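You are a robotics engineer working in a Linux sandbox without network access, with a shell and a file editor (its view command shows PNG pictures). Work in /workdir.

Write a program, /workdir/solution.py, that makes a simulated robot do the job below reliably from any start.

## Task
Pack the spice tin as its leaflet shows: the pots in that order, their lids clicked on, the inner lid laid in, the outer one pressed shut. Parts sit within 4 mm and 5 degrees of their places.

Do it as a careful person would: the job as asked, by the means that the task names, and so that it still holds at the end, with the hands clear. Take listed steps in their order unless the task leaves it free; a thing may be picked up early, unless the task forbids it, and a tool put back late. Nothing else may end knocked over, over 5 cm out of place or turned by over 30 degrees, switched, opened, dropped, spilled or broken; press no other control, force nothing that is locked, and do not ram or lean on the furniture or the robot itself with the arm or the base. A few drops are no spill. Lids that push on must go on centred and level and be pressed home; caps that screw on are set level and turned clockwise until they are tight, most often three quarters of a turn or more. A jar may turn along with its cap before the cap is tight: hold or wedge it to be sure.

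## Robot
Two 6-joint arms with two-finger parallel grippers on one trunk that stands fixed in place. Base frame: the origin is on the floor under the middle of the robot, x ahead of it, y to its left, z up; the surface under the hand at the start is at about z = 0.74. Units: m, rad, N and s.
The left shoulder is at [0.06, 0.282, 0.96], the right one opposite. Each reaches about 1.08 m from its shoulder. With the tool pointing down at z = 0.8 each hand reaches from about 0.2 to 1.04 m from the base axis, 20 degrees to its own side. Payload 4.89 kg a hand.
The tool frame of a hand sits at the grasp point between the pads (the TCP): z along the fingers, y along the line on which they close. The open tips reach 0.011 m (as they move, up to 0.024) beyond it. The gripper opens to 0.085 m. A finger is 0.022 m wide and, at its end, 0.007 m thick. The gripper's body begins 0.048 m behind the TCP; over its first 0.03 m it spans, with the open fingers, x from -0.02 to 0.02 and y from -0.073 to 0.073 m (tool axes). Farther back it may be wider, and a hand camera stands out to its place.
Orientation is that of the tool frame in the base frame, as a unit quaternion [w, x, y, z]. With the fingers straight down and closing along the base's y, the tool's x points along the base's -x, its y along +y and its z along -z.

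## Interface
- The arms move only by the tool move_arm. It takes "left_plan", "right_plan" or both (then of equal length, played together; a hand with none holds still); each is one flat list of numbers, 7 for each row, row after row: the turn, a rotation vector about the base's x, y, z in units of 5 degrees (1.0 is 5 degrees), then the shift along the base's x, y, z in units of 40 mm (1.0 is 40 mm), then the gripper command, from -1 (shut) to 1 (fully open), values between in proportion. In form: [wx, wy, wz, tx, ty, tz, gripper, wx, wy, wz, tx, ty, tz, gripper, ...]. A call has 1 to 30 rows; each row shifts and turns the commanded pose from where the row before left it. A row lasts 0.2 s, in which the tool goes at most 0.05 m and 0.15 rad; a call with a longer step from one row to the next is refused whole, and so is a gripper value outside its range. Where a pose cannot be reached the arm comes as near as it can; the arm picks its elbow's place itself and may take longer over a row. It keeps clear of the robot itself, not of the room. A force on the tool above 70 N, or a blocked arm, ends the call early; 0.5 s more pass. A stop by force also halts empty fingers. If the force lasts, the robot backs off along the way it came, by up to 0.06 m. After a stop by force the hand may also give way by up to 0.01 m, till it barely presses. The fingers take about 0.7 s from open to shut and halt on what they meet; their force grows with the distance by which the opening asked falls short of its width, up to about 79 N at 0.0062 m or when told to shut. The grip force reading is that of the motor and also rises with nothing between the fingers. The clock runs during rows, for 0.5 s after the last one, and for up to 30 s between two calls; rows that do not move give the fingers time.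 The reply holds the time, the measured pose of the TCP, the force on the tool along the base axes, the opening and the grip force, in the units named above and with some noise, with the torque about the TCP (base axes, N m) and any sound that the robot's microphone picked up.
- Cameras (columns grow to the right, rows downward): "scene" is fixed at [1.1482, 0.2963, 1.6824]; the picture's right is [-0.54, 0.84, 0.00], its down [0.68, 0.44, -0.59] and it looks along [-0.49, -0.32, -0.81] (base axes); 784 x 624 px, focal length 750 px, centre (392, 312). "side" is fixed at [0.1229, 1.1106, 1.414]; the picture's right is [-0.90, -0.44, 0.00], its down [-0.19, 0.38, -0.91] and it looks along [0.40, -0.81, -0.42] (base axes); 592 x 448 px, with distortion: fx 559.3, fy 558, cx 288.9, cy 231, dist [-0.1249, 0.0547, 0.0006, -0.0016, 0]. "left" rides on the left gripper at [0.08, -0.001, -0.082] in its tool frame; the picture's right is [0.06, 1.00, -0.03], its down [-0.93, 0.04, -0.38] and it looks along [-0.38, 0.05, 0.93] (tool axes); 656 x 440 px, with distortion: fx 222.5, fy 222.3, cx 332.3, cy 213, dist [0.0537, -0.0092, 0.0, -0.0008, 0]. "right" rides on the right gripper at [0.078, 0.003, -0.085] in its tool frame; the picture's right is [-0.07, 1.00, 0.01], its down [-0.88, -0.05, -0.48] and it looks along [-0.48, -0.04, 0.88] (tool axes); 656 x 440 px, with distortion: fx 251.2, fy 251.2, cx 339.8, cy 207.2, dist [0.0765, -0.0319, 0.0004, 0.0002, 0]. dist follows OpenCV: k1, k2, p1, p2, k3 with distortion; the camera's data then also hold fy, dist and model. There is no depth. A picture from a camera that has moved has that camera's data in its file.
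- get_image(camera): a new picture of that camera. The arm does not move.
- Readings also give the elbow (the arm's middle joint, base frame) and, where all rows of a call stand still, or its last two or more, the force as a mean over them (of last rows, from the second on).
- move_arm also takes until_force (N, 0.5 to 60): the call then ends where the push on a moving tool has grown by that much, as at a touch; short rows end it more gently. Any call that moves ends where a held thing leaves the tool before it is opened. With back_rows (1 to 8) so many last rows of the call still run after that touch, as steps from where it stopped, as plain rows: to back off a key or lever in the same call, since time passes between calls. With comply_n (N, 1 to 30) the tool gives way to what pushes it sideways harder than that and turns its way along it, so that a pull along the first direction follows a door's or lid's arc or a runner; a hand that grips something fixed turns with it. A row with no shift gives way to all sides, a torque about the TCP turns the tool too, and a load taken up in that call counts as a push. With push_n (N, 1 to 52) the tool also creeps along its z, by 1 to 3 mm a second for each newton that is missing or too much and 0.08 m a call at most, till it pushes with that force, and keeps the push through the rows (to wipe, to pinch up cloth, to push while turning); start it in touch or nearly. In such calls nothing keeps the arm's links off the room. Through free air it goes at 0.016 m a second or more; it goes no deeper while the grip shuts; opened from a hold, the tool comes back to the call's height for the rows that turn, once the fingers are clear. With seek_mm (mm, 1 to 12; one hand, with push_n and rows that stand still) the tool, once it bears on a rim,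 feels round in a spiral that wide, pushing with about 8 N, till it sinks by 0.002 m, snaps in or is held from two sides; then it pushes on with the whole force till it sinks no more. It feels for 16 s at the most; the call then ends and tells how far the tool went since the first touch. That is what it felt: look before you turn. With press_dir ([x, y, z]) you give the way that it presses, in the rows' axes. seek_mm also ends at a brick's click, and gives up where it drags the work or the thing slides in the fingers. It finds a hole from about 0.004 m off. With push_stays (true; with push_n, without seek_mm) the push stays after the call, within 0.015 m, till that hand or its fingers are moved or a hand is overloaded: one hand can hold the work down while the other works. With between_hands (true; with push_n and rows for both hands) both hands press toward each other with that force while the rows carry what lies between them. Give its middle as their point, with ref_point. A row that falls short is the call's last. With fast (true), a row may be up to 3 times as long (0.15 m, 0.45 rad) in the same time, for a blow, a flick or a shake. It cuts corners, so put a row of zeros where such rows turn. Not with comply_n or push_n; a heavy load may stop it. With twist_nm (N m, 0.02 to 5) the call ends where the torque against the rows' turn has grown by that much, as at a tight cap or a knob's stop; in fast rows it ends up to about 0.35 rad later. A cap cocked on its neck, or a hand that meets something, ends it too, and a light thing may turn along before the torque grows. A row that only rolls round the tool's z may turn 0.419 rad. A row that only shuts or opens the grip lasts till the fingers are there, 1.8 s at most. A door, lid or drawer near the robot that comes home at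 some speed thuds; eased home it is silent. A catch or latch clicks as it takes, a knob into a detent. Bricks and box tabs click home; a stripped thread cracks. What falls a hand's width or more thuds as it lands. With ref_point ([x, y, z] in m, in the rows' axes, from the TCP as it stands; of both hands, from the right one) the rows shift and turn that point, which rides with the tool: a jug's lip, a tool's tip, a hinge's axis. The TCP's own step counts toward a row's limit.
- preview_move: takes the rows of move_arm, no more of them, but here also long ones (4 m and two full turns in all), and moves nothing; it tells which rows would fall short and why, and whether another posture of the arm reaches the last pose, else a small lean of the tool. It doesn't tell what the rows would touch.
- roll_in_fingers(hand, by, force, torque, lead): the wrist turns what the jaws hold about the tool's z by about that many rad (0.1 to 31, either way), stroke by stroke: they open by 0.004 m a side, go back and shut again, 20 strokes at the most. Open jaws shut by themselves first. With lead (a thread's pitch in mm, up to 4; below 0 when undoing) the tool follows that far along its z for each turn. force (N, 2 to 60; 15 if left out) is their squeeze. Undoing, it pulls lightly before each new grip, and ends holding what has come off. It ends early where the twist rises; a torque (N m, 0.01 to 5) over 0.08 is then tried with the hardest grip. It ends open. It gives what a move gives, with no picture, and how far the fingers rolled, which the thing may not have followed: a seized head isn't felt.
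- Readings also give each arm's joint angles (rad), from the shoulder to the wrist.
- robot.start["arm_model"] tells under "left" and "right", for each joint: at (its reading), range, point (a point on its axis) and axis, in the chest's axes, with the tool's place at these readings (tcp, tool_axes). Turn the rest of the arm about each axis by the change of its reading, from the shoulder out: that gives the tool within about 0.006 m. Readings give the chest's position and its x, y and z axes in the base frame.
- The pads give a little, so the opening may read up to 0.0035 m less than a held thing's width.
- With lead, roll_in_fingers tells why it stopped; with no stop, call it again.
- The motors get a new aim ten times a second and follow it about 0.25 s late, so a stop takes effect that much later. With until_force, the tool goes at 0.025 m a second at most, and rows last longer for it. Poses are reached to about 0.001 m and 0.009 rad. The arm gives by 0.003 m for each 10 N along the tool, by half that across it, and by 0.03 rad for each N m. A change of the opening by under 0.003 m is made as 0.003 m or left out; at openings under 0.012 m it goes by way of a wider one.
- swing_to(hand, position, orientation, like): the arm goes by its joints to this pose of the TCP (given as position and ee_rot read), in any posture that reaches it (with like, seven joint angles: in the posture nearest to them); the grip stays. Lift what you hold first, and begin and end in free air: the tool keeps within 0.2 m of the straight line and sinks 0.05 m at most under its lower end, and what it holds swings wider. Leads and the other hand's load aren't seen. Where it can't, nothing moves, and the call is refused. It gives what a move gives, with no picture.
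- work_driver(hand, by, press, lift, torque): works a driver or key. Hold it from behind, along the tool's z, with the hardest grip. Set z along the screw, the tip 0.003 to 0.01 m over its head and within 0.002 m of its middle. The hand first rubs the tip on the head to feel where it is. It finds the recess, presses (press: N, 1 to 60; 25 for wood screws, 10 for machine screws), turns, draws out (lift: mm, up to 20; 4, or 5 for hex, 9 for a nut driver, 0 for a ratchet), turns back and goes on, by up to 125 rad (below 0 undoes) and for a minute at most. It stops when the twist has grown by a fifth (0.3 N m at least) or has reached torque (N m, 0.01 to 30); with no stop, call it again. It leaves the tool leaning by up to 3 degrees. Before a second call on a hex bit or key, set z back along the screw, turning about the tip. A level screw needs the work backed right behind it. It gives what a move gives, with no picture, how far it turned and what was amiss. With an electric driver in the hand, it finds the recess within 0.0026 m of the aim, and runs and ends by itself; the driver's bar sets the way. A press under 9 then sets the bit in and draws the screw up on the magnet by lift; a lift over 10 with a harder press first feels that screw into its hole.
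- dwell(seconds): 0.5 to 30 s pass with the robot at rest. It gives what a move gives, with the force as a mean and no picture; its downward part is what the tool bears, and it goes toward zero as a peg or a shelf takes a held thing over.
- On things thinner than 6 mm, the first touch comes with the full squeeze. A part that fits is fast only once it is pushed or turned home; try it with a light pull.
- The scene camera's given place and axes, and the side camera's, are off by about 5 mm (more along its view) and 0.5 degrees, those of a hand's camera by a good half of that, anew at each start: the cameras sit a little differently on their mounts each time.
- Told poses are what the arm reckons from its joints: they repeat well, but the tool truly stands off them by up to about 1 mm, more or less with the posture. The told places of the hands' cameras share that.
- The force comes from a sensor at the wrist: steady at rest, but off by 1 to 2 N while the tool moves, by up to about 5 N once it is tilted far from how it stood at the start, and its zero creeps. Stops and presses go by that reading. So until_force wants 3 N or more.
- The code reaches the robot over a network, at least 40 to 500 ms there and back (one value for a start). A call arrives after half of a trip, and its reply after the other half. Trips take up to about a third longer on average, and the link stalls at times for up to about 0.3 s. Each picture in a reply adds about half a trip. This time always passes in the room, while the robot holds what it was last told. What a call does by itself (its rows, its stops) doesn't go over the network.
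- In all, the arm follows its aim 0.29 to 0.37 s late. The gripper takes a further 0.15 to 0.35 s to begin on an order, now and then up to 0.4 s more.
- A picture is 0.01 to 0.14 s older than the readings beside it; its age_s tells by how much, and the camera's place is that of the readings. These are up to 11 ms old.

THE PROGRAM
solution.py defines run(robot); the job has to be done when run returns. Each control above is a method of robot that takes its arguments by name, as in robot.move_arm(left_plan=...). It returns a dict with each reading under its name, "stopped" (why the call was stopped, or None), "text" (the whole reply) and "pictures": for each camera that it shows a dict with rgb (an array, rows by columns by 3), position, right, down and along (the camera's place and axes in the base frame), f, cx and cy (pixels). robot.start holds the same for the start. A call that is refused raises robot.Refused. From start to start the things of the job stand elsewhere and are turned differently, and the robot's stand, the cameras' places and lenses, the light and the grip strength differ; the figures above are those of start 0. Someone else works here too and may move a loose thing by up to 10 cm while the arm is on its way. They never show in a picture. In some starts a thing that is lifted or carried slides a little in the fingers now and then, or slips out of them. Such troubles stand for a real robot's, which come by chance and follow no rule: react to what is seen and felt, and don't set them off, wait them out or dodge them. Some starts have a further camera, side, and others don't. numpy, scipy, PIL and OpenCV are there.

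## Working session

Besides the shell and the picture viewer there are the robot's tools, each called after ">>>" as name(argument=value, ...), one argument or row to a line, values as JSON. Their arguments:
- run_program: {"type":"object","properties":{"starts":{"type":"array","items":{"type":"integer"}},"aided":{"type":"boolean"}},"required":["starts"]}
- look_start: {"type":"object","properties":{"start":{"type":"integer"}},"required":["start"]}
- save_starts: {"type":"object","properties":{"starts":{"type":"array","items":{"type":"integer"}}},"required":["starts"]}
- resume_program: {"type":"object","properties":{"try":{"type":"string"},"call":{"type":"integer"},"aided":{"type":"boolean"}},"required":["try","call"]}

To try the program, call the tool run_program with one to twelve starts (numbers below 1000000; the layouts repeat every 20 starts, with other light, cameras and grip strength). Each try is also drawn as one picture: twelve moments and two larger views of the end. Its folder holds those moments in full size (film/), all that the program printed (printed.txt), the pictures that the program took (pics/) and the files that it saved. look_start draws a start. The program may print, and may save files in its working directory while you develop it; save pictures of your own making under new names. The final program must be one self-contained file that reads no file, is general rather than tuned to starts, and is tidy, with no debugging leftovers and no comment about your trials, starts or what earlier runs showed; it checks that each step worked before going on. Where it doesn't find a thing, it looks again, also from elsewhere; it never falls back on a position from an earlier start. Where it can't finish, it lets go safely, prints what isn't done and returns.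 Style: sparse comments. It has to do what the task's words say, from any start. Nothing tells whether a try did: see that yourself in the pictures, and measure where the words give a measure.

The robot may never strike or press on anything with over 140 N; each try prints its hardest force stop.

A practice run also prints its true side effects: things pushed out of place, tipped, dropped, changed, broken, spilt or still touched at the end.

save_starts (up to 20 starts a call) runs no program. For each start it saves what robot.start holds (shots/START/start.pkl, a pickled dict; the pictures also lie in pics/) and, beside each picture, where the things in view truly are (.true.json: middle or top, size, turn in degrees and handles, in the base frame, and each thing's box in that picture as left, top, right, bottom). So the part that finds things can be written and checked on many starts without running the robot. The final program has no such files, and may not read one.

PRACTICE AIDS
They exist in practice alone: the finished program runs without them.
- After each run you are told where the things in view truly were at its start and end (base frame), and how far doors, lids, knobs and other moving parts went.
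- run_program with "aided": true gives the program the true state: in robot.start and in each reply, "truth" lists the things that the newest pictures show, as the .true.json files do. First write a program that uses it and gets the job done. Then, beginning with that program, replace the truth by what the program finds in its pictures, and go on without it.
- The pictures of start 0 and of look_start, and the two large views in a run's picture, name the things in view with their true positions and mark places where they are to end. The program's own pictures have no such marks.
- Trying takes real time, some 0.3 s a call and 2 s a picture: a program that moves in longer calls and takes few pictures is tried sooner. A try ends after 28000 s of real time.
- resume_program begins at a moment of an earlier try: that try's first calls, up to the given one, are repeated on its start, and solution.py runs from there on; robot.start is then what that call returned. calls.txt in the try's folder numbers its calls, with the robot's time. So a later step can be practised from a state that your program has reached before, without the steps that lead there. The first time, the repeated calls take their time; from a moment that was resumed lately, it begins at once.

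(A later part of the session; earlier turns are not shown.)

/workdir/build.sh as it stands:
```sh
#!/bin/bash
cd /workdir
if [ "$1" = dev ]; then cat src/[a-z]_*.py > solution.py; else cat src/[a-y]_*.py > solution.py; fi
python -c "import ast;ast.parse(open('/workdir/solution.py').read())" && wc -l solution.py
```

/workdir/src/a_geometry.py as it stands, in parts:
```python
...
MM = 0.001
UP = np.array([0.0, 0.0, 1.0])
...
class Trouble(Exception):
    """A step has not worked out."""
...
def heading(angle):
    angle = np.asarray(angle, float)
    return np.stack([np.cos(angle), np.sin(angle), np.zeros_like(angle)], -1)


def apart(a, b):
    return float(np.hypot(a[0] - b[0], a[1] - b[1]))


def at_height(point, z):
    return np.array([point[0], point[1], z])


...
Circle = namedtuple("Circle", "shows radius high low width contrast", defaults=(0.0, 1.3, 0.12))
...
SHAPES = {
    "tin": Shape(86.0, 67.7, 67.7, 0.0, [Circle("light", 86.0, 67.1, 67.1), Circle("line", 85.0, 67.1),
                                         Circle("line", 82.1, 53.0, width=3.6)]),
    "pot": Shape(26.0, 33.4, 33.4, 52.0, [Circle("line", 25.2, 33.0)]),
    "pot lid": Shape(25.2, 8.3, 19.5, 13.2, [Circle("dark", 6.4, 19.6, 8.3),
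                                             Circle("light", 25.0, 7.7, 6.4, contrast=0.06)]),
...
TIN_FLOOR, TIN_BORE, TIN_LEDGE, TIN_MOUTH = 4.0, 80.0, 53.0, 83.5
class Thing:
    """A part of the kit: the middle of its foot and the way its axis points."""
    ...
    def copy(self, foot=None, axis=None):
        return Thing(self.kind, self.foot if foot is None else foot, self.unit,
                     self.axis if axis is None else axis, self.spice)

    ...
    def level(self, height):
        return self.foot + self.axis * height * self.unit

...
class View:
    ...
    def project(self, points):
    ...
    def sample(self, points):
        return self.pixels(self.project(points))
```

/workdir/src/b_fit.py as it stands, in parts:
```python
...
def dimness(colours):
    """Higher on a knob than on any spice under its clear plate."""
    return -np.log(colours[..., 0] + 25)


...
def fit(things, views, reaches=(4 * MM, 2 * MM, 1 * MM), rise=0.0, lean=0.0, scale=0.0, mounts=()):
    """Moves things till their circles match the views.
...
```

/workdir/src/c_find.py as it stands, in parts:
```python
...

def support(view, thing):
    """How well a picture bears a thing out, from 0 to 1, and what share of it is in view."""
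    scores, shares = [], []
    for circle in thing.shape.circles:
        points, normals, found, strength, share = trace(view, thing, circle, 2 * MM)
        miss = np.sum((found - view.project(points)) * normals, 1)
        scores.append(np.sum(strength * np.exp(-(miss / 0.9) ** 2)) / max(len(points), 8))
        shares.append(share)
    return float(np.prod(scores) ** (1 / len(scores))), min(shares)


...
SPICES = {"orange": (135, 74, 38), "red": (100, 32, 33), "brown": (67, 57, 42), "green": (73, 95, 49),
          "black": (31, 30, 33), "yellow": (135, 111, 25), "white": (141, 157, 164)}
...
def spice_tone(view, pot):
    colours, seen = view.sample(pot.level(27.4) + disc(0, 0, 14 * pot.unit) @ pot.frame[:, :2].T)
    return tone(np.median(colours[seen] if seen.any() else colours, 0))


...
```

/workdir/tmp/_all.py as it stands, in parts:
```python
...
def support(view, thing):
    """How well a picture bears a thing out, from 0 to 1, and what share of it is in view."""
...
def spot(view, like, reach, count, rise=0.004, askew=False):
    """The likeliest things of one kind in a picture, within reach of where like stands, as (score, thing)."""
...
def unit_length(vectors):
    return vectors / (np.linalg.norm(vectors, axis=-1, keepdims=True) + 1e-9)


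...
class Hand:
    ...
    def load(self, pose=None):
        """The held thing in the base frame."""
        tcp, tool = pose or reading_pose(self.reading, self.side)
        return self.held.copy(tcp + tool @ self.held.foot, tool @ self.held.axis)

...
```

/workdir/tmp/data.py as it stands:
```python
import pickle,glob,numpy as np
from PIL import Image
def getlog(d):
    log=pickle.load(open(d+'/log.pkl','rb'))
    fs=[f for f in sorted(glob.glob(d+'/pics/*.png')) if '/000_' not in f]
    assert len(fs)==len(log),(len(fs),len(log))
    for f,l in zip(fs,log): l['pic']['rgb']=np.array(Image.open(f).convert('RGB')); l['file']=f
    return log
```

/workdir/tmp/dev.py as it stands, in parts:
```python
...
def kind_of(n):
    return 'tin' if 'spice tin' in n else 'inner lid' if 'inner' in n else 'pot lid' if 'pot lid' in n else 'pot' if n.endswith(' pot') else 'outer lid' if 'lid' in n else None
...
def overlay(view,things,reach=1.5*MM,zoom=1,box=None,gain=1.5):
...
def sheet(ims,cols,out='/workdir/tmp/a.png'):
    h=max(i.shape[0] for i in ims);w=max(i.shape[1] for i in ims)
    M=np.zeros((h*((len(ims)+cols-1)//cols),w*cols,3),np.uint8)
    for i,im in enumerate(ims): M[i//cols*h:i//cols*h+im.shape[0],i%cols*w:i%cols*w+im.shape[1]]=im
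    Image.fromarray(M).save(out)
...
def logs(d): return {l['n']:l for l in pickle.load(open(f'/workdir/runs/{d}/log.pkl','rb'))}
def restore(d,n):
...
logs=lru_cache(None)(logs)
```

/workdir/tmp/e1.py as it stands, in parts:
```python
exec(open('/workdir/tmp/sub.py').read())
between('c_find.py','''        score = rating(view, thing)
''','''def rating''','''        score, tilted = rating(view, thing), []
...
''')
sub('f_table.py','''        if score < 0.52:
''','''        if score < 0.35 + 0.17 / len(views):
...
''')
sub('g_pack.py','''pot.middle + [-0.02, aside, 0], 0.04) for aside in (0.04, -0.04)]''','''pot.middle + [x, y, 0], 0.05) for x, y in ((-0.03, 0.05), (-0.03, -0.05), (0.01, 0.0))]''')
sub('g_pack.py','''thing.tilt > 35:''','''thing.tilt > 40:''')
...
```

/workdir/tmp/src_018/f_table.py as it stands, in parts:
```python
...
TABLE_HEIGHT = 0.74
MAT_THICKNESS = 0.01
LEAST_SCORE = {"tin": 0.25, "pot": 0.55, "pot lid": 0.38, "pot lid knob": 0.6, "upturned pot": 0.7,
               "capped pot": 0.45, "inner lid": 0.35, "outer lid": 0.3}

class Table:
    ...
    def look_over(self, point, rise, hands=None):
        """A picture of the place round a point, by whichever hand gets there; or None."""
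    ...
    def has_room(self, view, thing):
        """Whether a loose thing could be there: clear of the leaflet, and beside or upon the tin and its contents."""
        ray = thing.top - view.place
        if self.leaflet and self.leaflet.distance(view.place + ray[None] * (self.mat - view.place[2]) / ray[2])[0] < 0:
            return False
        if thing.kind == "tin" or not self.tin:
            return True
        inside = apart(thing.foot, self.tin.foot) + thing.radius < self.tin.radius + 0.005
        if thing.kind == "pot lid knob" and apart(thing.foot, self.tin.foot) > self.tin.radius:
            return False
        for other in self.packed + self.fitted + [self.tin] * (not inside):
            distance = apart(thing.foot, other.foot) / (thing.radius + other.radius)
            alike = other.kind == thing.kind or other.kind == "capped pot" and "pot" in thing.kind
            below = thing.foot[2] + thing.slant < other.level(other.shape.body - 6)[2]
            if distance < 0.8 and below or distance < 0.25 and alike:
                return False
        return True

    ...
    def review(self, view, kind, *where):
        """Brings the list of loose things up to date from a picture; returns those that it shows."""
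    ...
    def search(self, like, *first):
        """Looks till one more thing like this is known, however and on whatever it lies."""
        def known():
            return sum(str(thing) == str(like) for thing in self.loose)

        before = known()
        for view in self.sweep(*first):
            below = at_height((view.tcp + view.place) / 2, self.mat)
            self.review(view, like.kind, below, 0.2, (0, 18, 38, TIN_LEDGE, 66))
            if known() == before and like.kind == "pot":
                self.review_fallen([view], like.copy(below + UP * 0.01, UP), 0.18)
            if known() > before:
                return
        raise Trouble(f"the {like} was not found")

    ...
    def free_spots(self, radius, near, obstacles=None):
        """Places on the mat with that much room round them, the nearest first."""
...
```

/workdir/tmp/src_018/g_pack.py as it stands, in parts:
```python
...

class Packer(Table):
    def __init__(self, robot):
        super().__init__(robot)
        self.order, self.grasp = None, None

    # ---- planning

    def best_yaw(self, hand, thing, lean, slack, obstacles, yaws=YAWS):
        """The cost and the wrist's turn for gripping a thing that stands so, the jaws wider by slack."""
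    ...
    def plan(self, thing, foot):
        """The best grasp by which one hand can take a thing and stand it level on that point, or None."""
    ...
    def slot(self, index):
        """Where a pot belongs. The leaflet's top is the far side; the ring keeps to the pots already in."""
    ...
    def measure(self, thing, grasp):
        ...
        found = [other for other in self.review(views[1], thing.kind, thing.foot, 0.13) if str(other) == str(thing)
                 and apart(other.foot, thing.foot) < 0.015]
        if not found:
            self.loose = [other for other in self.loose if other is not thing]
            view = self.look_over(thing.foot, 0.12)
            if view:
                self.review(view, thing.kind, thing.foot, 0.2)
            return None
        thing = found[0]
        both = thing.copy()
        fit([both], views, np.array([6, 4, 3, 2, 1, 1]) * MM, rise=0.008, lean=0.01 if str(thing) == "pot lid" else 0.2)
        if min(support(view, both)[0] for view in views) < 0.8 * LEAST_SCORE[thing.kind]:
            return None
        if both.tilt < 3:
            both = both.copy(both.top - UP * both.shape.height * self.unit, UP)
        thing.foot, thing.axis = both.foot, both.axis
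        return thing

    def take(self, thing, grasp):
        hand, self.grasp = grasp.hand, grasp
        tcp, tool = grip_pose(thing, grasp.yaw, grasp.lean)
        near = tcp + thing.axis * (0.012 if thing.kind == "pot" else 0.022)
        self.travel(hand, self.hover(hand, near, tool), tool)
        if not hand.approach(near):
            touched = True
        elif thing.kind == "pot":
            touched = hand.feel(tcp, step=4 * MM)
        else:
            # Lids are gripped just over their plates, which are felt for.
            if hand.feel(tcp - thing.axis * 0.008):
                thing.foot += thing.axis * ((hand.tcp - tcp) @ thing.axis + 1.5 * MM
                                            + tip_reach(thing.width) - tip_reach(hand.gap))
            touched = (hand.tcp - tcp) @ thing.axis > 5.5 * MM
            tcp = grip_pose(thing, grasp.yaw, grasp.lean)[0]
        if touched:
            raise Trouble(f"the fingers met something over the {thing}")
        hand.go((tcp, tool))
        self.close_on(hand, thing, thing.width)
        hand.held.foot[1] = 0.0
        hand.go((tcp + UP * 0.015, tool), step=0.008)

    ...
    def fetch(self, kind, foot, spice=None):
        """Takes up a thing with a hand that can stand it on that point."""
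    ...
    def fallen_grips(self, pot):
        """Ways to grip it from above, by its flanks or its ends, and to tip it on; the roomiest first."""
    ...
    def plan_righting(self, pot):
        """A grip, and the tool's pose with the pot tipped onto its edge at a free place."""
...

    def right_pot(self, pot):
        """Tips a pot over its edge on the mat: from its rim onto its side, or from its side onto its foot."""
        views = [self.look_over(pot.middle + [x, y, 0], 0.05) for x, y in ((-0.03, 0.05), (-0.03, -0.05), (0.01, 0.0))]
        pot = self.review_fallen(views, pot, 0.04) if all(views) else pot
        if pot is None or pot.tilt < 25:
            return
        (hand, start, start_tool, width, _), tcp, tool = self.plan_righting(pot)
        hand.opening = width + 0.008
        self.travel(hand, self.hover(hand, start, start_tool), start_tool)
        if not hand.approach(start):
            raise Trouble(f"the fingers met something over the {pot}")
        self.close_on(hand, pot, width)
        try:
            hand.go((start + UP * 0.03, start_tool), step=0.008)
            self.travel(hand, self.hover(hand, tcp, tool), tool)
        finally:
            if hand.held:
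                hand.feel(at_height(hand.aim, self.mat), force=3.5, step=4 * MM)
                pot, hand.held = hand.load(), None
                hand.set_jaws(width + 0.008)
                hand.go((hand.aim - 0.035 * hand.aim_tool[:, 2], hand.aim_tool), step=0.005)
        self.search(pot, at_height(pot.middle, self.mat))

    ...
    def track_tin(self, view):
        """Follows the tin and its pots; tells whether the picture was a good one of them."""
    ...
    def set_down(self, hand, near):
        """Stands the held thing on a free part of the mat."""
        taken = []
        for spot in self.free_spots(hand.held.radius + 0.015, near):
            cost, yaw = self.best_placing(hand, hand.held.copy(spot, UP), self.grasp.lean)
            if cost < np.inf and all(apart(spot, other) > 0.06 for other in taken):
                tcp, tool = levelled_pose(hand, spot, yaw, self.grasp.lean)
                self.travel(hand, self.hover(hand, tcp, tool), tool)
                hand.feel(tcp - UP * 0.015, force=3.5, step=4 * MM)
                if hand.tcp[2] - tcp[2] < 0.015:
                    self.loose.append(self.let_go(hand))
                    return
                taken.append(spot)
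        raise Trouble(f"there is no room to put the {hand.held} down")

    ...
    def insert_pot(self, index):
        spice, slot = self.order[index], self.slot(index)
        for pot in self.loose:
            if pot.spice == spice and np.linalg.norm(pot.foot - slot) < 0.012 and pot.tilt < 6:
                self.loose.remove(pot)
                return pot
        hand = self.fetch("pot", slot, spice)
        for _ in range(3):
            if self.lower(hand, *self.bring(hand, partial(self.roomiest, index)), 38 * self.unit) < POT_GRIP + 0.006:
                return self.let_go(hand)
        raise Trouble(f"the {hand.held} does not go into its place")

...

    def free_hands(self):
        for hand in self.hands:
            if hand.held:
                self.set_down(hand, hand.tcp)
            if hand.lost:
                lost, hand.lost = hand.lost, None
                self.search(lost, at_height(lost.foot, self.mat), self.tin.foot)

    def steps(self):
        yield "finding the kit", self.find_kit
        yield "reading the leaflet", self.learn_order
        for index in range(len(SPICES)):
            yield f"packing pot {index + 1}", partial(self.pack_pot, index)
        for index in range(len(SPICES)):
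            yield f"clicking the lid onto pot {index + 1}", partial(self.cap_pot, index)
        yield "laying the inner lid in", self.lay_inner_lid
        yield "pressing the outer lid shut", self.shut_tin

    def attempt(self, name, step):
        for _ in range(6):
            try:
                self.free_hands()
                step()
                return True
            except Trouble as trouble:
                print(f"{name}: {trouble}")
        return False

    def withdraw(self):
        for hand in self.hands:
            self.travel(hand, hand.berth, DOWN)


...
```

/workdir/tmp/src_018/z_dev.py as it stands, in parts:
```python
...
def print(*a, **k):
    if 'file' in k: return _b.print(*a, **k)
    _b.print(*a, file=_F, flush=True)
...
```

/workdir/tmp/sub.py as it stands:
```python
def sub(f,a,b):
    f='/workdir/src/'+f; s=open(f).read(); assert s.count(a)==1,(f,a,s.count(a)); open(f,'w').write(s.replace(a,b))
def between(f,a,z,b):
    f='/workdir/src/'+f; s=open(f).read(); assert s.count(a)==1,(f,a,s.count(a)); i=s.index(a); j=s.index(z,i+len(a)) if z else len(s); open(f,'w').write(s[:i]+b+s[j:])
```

```bash
cd /workdir && cat > tmp/t10.py <<'E'
exec(open('/workdir/tmp/dev.py').read())
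import random
random.seed(1)
cases=[];ims=[]
for d in sorted(glob.glob('/workdir/runs/018*')+glob.glob('/workdir/runs/017*')+glob.glob('/workdir/runs/016*')):
    d=d.split('/')[-1]
    try: L=logs(d)
    except Exception: continue
    ns=[n for n,l in L.items() if 'state' in l and len(l['state']['packed'])==7 and not l['state']['fitted'] and not any(x['held'] for x in l['state']['hands'].values())]
    random.shuffle(ns); c=0
    for n in ns:
        P,h,v,T=restore(d,n)
        if support(v,P.tin)[1]<0.7 or support(v,P.tin)[0]<0.3: continue
        c+=1
        if c>6: break
        cases.append((d,n))
        lids=[x for x in T if 'pot lid' in x['name'] and apart(x['centre'],P.tin.foot)<P.tin.radius]
        if lids and c<5:
            x=random.choice(lids); p=v.project(np.array([x['centre']]))[0]; r=0.028*v.focal[0]/np.linalg.norm(x['centre']-v.place)
            ims.append(cv2.resize(overlay(v,[],zoom=55/r,box=(p[0]-r,p[1]-r,p[0]+r,p[1]+r)),(110,110)))
pickle.dump(cases,open('/workdir/tmp/knobcases.pkl','wb')); print(len(cases))
sheet(ims[:60],12,'/workdir/tmp/b.png')
E
python tmp/t10.py
```

```text
61
```

View /workdir/tmp/b.png

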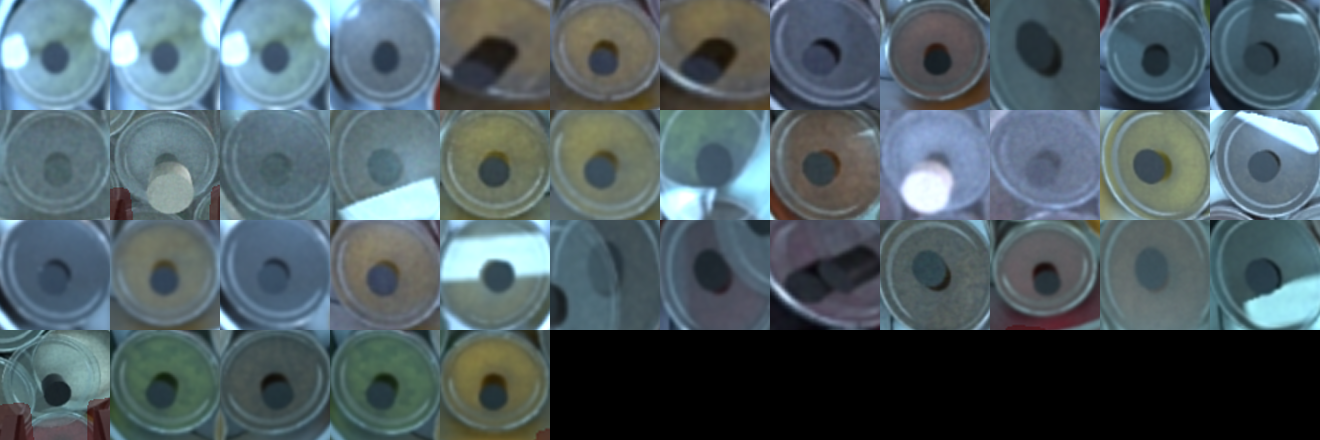

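```bash
cd /workdir && cat > tmp/t9.py <<'E'
exec(open('/workdir/tmp/dev.py').read())
cases=[(d,n,*restore(d,n)) for d,n in pickle.load(open('/workdir/tmp/knobcases.pkl','rb'))]
cases=[c for c in cases if not any('inner' in x['name'] and apart(x['centre'],c[2].tin.foot)<0.16 for x in c[5])]
print(len(cases))
for rad,low,con in ((6.4,8.3,.15),(6.4,8.3,.08),(6.4,4,.08),(6.4,1,.08),(6.7,4,.08),(6.2,4,.08)):
    SHAPES['pot lid knob']=SHAPES['pot lid knob']._replace(circles=[Circle('dim',rad,19.6,low,contrast=con)])
    res=[];fp=[];stray=[]
    for d,n,P,h,v,T in cases:
        lids=[x for x in T if 'pot lid' in x['name'] and apart(x['centre'],P.tin.foot)<P.tin.radius]
        cand=[]
        for hh in (35,53,66):
            cand+=spot(v,Thing('pot lid knob',P.tin.level(hh),P.unit),0.09,10)
        cand=[(s,t) for s,t in cand if apart(t.foot,P.tin.foot)<P.tin.radius]
        def side(t,x): return np.linalg.norm(np.cross(np.add(x['centre'],[0,0,0.009])-t.top,unit_length(t.top-v.place)))
        for x in lids:
            m=[(s,t) for s,t in cand if side(t,x)<0.006]
            s,t=max(m,key=lambda p:p[0]) if m else (0,None)
            res.append((s,(t.level(9.7)-x['centre'])[2]*1e3 if t else 0))
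            if x['tilt']>3 or x['centre'][2]>P.tin.level(46)[2]: stray.append(s)
        fp.append(max([s for s,t in cand if all(side(t,x)>0.012 for x in lids)]+[0]))
    res=np.array(res)
    print(rad,low,con,'score',np.percentile(res[:,0],[5,10,25,50]),'dz',np.percentile(res[:,1],[5,50,95]),'fp',np.sort(fp)[-3:],'stray',np.sort(stray))
E
time python tmp/t9.py
```

```text
52
6.4 8.3 0.15 score [0.25 0.36 0.51 0.64] dz [-0.92  2.03 34.95] fp [0.47 0.47 0.49] stray [0.4  0.44 0.44 0.45 0.49 0.51 0.51 0.52 0.52 0.53 0.55 0.59 0.59 0.61 0.62 0.62 0.63 0.66 0.74]
6.4 8.3 0.08 score [0.27 0.34 0.51 0.66] dz [-0.61  2.07 34.07] fp [0.57 0.58 0.61] stray [0.3  0.4  0.44 0.46 0.49 0.51 0.52 0.52 0.52 0.53 0.55 0.59 0.59 0.61 0.62 0.62 0.63 0.66 0.79]
6.4 4 0.08 score [0.31 0.34 0.43 0.51] dz [-0.02  3.09 26.13] fp [0.56 0.57 0.58] stray [0.39 0.4  0.43 0.43 0.49 0.5  0.51 0.54 0.55 0.55 0.56 0.57 0.58 0.59 0.59 0.6  0.62 0.7  0.79]
6.4 1 0.08 score [0.27 0.3  0.42 0.48] dz [ 0.37  3.31 28.48] fp [0.55 0.58 0.6 ] stray [0.31 0.42 0.44 0.44 0.47 0.48 0.49 0.5  0.52 0.53 0.53 0.55 0.55 0.56 0.57 0.58 0.58 0.78 0.79]
6.7 4 0.08 score [0.25 0.29 0.35 0.43] dz [ 0.24  3.22 35.11] fp [0.52 0.59 0.59] stray [0.3  0.33 0.35 0.4  0.42 0.45 0.47 0.47 0.47 0.47 0.48 0.49 0.52 0.53 0.56 0.57 0.65 0.74 0.83]
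6.2 4 0.08 score [0.31 0.36 0.45 0.54] dz [-0.01  3.27 34.81] fp [0.58 0.6  0.61] stray [0.4  0.42 0.44 0.45 0.46 0.54 0.54 0.54 0.55 0.56 0.56 0.57 0.72 0.72 0.73 0.75 0.77 0.79 0.83]
real	0m38.882s
user	0m38.494s
sys	0m0.419s
```

```bash
cd /workdir && python - <<'E'
s=open('tmp/t9.py').read()
s=s.replace("for rad,low,con in ((6.4,8.3,.15),(6.4,8.3,.08),(6.4,4,.08),(6.4,1,.08),(6.7,4,.08),(6.2,4,.08)):","""_r=rating
def rating(view,thing):
    score,share=support(view,thing)
    ring=thing.unit*heading(np.linspace(0,6,24))
    knob,around=[dimness(view.sample(thing.level(h)+r*ring)[0]) for h,r in((19.6,3.5),(HH,RR))]
    return (W*score+(1-W)*np.clip((np.percentile(knob,10)-around)/CC,-1,1).mean())*min(1,share/.7)
for rad,low,con,HH,RR,CC,W in [(6.4,8.3,.15,*x) for x in ((14,12,.1,.3),(14,14,.1,.3),(14,12,.2,.3),(14,12,.15,.5))]:""").replace("print(rad,low,con,","print(HH,RR,CC,W,")
open('tmp/t9.py','w').write(s)
E
python tmp/t9.py
```

```text
52
14 12 0.1 0.3 score [0.67 0.74 0.85 0.89] dz [-0.61  2.03 34.6 ] fp [0.73 0.73 0.74] stray [0.7  0.82 0.83 0.84 0.85 0.85 0.85 0.86 0.86 0.86 0.87 0.88 0.88 0.88 0.89 0.89 0.89 0.9  0.9 ]
14 14 0.1 0.3 score [0.72 0.77 0.85 0.89] dz [-0.61  2.03 34.89] fp [0.75 0.75 0.77] stray [0.7  0.82 0.83 0.84 0.85 0.85 0.85 0.86 0.86 0.86 0.87 0.88 0.88 0.88 0.89 0.89 0.89 0.9  0.91]
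14 12 0.2 0.3 score [0.64 0.69 0.82 0.88] dz [-0.92  2.03 35.06] fp [0.68 0.69 0.7 ] stray [0.69 0.82 0.82 0.84 0.85 0.85 0.85 0.85 0.86 0.86 0.86 0.88 0.88 0.88 0.89 0.89 0.89 0.89 0.9 ]
14 12 0.15 0.5 score [0.54 0.62 0.75 0.81] dz [-0.92  2.03 34.83] fp [0.6  0.6  0.61] stray [0.62 0.7  0.72 0.73 0.75 0.75 0.76 0.76 0.76 0.76 0.77 0.79 0.8  0.81 0.81 0.81 0.81 0.83 0.85]
```

```bash
cd /workdir && cat > tmp/e.py <<'E'
exec(open('/workdir/tmp/sub.py').read())
sub('c_find.py','''        scores.append(np.sum(strength * np.exp(-(miss / 0.9) ** 2)) / max(len(points), 8))
        shares.append(share)
''','''        score = np.sum(strength * np.exp(-(miss / 0.9) ** 2)) / max(len(points), 8)
        scores.append(0.3 * score + 0.7 * blot(view, thing, circle) if circle.shows == "dim" else score)
        shares.append(share)
''')
sub('c_find.py','''def support(view''','''def blot(view, thing, circle):
    """On how many sides a knob is dimmer than what lies round it, as its shadow blurs its outline."""
    ring = circle.radius * thing.unit * heading(np.linspace(0, 6, 24))
    knob = dimness(view.sample(thing.level(circle.high) + 0.55 * ring)[0])
    around = dimness(view.sample(thing.level((circle.high + circle.low) / 2) + 1.9 * ring)[0])
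    return np.clip((np.percentile(knob, 10) - around) / 0.2, -1, 1).mean()


def support(view''')
sub('f_table.py','"pot lid knob": 0.6,','"pot lid knob": 0.77,')
sub('f_table.py','''        before = known()
''','''        before, heights = known(), (0, 18, STRAY_LID_HEIGHT) if like.kind == "pot lid" else (0, 18, 38, TIN_LEDGE, 66)
''')
sub('f_table.py','below, 0.2, (0, 18, 38, TIN_LEDGE, 66))','below, 0.2, heights)')
sub('f_table.py','MAT_THICKNESS = 0.01\n','MAT_THICKNESS = 0.01\nSTRAY_LID_HEIGHT = 42\n')
sub('f_table.py','''            alike = other.kind == thing.kind or other.kind == "capped pot" and "pot" in thing.kind
''','''            alike = other.kind == thing.kind or other.kind == "capped pot" and "pot" in thing.kind
            if alike and other.kind == "pot":
                alike = np.linalg.norm(spice_tone(view, thing) - self.tones[other.spice]) < 0.25
''')
between('g_pack.py','''        thing = found[0]
''','''    def take(''','''        return found[0] if triangulate(found[0], views) else None

''')
sub('g_pack.py','''class Packer(Table):''','''def triangulate(thing, views):
    """Settles where a thing is that the last view shows; tells whether all the views bear that out."""
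    ray, options = thing.top - views[-1].place, []
    for higher in (0.0, -0.01, 0.01, -0.02, 0.02):
        guess = thing.copy(thing.foot + ray * higher / ray[2])
        fit([guess], views, np.array([6, 4, 3, 2, 1, 1]) * MM, rise=0.008, lean=0.01 if str(thing) == "pot lid" else 0.2)
        options.append((min(support(view, guess)[0] for view in views) - abs(higher), guess))
        if options[-1][0] > LEAST_SCORE[thing.kind]:
            break
    score, best = max(options, key=lambda pair: pair[0])
    if score < 0.8 * LEAST_SCORE[thing.kind]:
        return False
    thing.axis = UP.copy() if best.tilt < 3 else best.axis
    thing.foot = best.top - thing.axis * thing.shape.height * thing.unit
    return True


class Packer(Table):''')
between('g_pack.py','    def free_hands(self):','    def steps(self):','''    def recover(self):
        """After a mishap: empties the hands, looks into the tin anew and seeks what was lost."""
        for hand in self.hands:
            if hand.held:
                self.set_down(hand, hand.tcp)
        if self.grasp and sum(pot.kind == "capped pot" for pot in self.packed) < len(SPICES):
            view = self.look_over(self.tin.level(TIN_LEDGE), 0.04, [self.grasp.hand] + self.hands)
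            if view and (self.track_tin(view) or self.track_tin(view)) and len(self.packed) == len(SPICES):
                self.review(view, "pot lid", self.tin.level(STRAY_LID_HEIGHT), self.tin.radius)
        for hand in self.hands:
            if hand.lost:
                lost, hand.lost = hand.lost, None
                if all(str(lost) != str(thing) or apart(thing.foot, self.tin.foot) > self.tin.radius for thing in self.loose):
                    self.search(lost, at_height(lost.foot, self.mat), self.tin.foot)

''')
sub('g_pack.py','''        for _ in range(6):
            try:
                self.free_hands()
''','''        for failures in range(6):
            try:
                if failures:
                    self.recover()
''')
sub('g_pack.py','''    def withdraw(self):
        for hand in self.hands:
''','''    def withdraw(self):
        self.empty_hands()
        for hand in self.hands:
''')
sub('g_pack.py','''    def recover(self):
        """After a mishap: empties the hands, looks into the tin anew and seeks what was lost."""
        for hand in self.hands:
            if hand.held:
                self.set_down(hand, hand.tcp)
''','''    def empty_hands(self):
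        for hand in self.hands:
            if hand.held:
                self.set_down(hand, hand.tcp)

    def recover(self):
        """After a mishap: looks into the tin anew and seeks what was lost."""
        self.empty_hands()
''')
sub('g_pack.py','''        (hand, start, start_tool, width, _), tcp, tool = self.plan_righting(pot)
''','''        crowding = [other for other in self.loose if other.spice and other.tilt < 25
                    and apart(other.middle, pot.middle) < 3 * pot.radius]
        if crowding and not self.fallen_grips(pot):
            self.move_away(crowding[0])
            return
        (hand, start, start_tool, width, _), tcp, tool = self.plan_righting(pot)
''')
sub('g_pack.py','''    def right_pot(self, pot):''','''    def move_away(self, pot):
        for spot in self.free_spots(pot.radius + 0.02, pot.foot)[:80:4]:
            if self.plan(pot, spot):
                self.set_down(self.fetch("pot", spot, pot.spice), spot)
                return
        raise Trouble(f"the {pot} cannot be moved out of the way")

    def right_pot(self, pot):''')
E
python tmp/e.py; cat > tmp/t8.py <<'E'
exec(open('/workdir/tmp/dev.py').read())
for d,ns in (('018_start1',(409,414,417)),('018_start2',(465,467,469,471,675,677)),('018_start7',(370,372,374)),('018_start1',(409,412,414)),('018_start8',(469,471,473,477,479,481)),('018_start0',(386,))):
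  vs=[]
  for n in ns:
    if n not in logs(d): print('no',n); continue
    P,h,v,T=restore(d,n); vs.append(v)
    kind='pot' if d[-1] in '80' else 'pot lid'
    tr=[x for x in T if kind_of(x['name'])==kind and x['tilt']>3]
    if n==ns[0]: print('tin',P.track_tin(v),P.track_tin(v),P.tin.foot*1e3,[round(p.score,2) for p in P.packed])
    P.loose=[t for t in P.loose if apart(t.foot,P.tin.foot)>0.1]
    f=P.review(v,kind,P.tin.level(STRAY_LID_HEIGHT if kind!='pot' else 38),0.13)
    print(d,n,[(str(t),round(t.score,2),t.level(t.shape.height/2)*1e3) for t in f],[x['centre'] for x in tr])
    if f and len(vs)>1: print('   tri',triangulate(f[0],vs[-2:]),f[0].level(f[0].shape.height/2)*1e3,f[0].tilt)
E
python tmp/t8.py
```

```text
tin True True [753.27  -5.6  753.48] [np.float64(0.7), np.float64(0.57), np.float64(0.7), np.float64(0.9), np.float64(0.93), np.float64(0.95), np.float64(0.71)]
018_start1 409 [('pot lid', 0.96, array([779.79,  46.98, 809.86]))] [[0.78, 0.047, 0.801]]
018_start1 414 [('pot lid', 0.81, array([778.95,  43.59, 807.9 ]))] [[0.78, 0.047, 0.801]]
   tri True [781.62  46.43 799.62] 0.0
018_start1 417 [('pot lid', 0.89, array([779.78,  46.29, 810.15]))] [[0.78, 0.047, 0.801]]
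   tri True [781.53  46.38 799.62] 0.0
tin True True [ 696.89 -139.34  756.18] [np.float64(0.7), np.float64(0.67), np.float64(0.69), np.float64(0.55), np.float64(0.43), np.float64(0.58), np.float64(0.62)]
018_start2 465 [('pot lid', 0.82, array([ 654.57, -162.1 ,  808.49]))] [[0.653, -0.16, 0.813]]
018_start2 467 [('pot lid', 0.87, array([ 653.95, -163.04,  808.45]))] [[0.653, -0.16, 0.813]]
   tri True [ 654.41 -162.41  812.23] 0.0
018_start2 469 [('pot lid', 0.84, array([ 654.91, -161.71,  808.71]))] [[0.653, -0.16, 0.813]]
   tri True [ 654.34 -162.22  813.1 ] 0.0
018_start2 471 [('pot lid', 0.85, array([ 653.62, -163.85,  808.46]))] [[0.653, -0.16, 0.813]]
   tri True [ 654.3  -162.97  812.26] 0.0
018_start2 675 [('pot lid', 0.81, array([ 652.93, -163.66,  808.8 ]))] [[0.653, -0.16, 0.813]]
   tri True [ 654.09 -163.2   811.31] 0.0
018_start2 677 [('pot lid', 0.82, array([ 653.39, -161.34,  808.81]))] [[0.653, -0.16, 0.813]]
   tri True [ 654.04 -162.52  811.96] 0.0
tin True True [ 696.98 -123.55  753.18] [np.float64(0.64), np.float64(0.58), np.float64(0.53), np.float64(0.91), np.float64(0.55), np.float64(0.89), np.float64(0.71)]
018_start7 370 [('pot lid', 0.82, array([ 638.15, -123.72,  810.37]))] [[0.752, -0.256, 0.764], [0.639, -0.124, 0.802]]
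018_start7 372 [('pot lid', 0.83, array([ 637.74, -123.35,  810.07]))] [[0.752, -0.256, 0.764], [0.639, -0.124, 0.802]]
   tri True [ 637.98 -123.59  799.84] 0.0
018_start7 374 [('pot lid', 0.94, array([ 640.89, -125.03,  805.27]))] [[0.752, -0.256, 0.764], [0.639, -0.124, 0.802]]
   tri True [ 638.11 -123.85  800.25] 0.0
tin True True [753.27  -5.6  753.48] [np.float64(0.7), np.float64(0.57), np.float64(0.7), np.float64(0.9), np.float64(0.93), np.float64(0.95), np.float64(0.71)]
018_start1 409 [('pot lid', 0.96, array([779.79,  46.98, 809.86]))] [[0.78, 0.047, 0.801]]
018_start1 412 [('pot lid', 0.92, array([778.35,  45.5 , 807.63]))] [[0.78, 0.047, 0.801]]
   tri True [781.77  46.17 798.8 ] 0.0
018_start1 414 [('pot lid', 0.81, array([778.95,  43.59, 807.9 ]))] [[0.78, 0.047, 0.801]]
   tri True [780.47  45.8  801.94] 0.0
tin True True [847.4  -81.71 743.48] [np.float64(0.83), np.float64(0.81), np.float64(0.37), np.float64(0.73), np.float64(0.57)]
018_start8 469 [('brown pot', np.float64(0.89), array([874.29, -33.56, 799.83]))] [[0.876, -0.034, 0.799]]
018_start8 471 [('brown pot', np.float64(0.94), array([875.63, -33.72, 799.32]))] [[0.876, -0.034, 0.799]]
   tri True [876.08 -33.36 798.32] 5.886747348693461
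018_start8 473 [('brown pot', np.float64(0.85), array([875.51, -33.81, 799.05]))] [[0.876, -0.034, 0.799]]
   tri True [875.89 -33.53 798.71] 6.194226954820346
018_start8 477 [('brown pot', np.float64(0.81), array([873.43, -33.64, 800.75]))] [[0.876, -0.034, 0.799]]
   tri True [876.05 -33.29 798.39] 6.074191936947084
018_start8 479 [('brown pot', np.float64(0.9), array([875.31, -33.45, 799.21]))] [[0.876, -0.034, 0.799]]
   tri True [875.46 -33.32 798.83] 6.385362653215475
018_start8 481 [('brown pot', np.float64(0.84), array([875.52, -33.85, 799.  ]))] [[0.876, -0.034, 0.799]]
   tri True [875.62 -33.41 798.73] 6.347773980461458
tin False True [741.47  40.73 748.88] [np.float64(0.93), np.float64(0.92), np.float64(0.97), np.float64(0.86), np.float64(0.92), np.float64(0.79)]
018_start0 386 [('white pot', np.float64(0.61), array([740.39,  38.91, 802.97]))] []
```

```bash
cd /workdir && cat > tmp/e.py <<'E'
exec(open('/workdir/tmp/sub.py').read())
sub('g_pack.py','''np.linalg.norm(pot.foot - slot) < 0.012 and pot.tilt < 6:''','''apart(pot.foot, slot) < 0.012 and pot.foot[2] < slot[2] + 0.022 and pot.tilt < 6:''')
sub('g_pack.py','''        for spot in self.free_spots(hand.held.radius + 0.015, near):
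''','''        for spot in chain(*[self.free_spots(hand.held.radius + room, near) for room in (0.015, 0.002)]):
''')
E
python tmp/e.py; sed -i "s/^_DROP = .*/_DROP = {'pot': 0.25, 'pot lid': 0.35, 'inner lid': 0.5, 'outer lid': 0.5}/" src/z_dev.py; ./build.sh dev
```

```text
1709 solution.py
```

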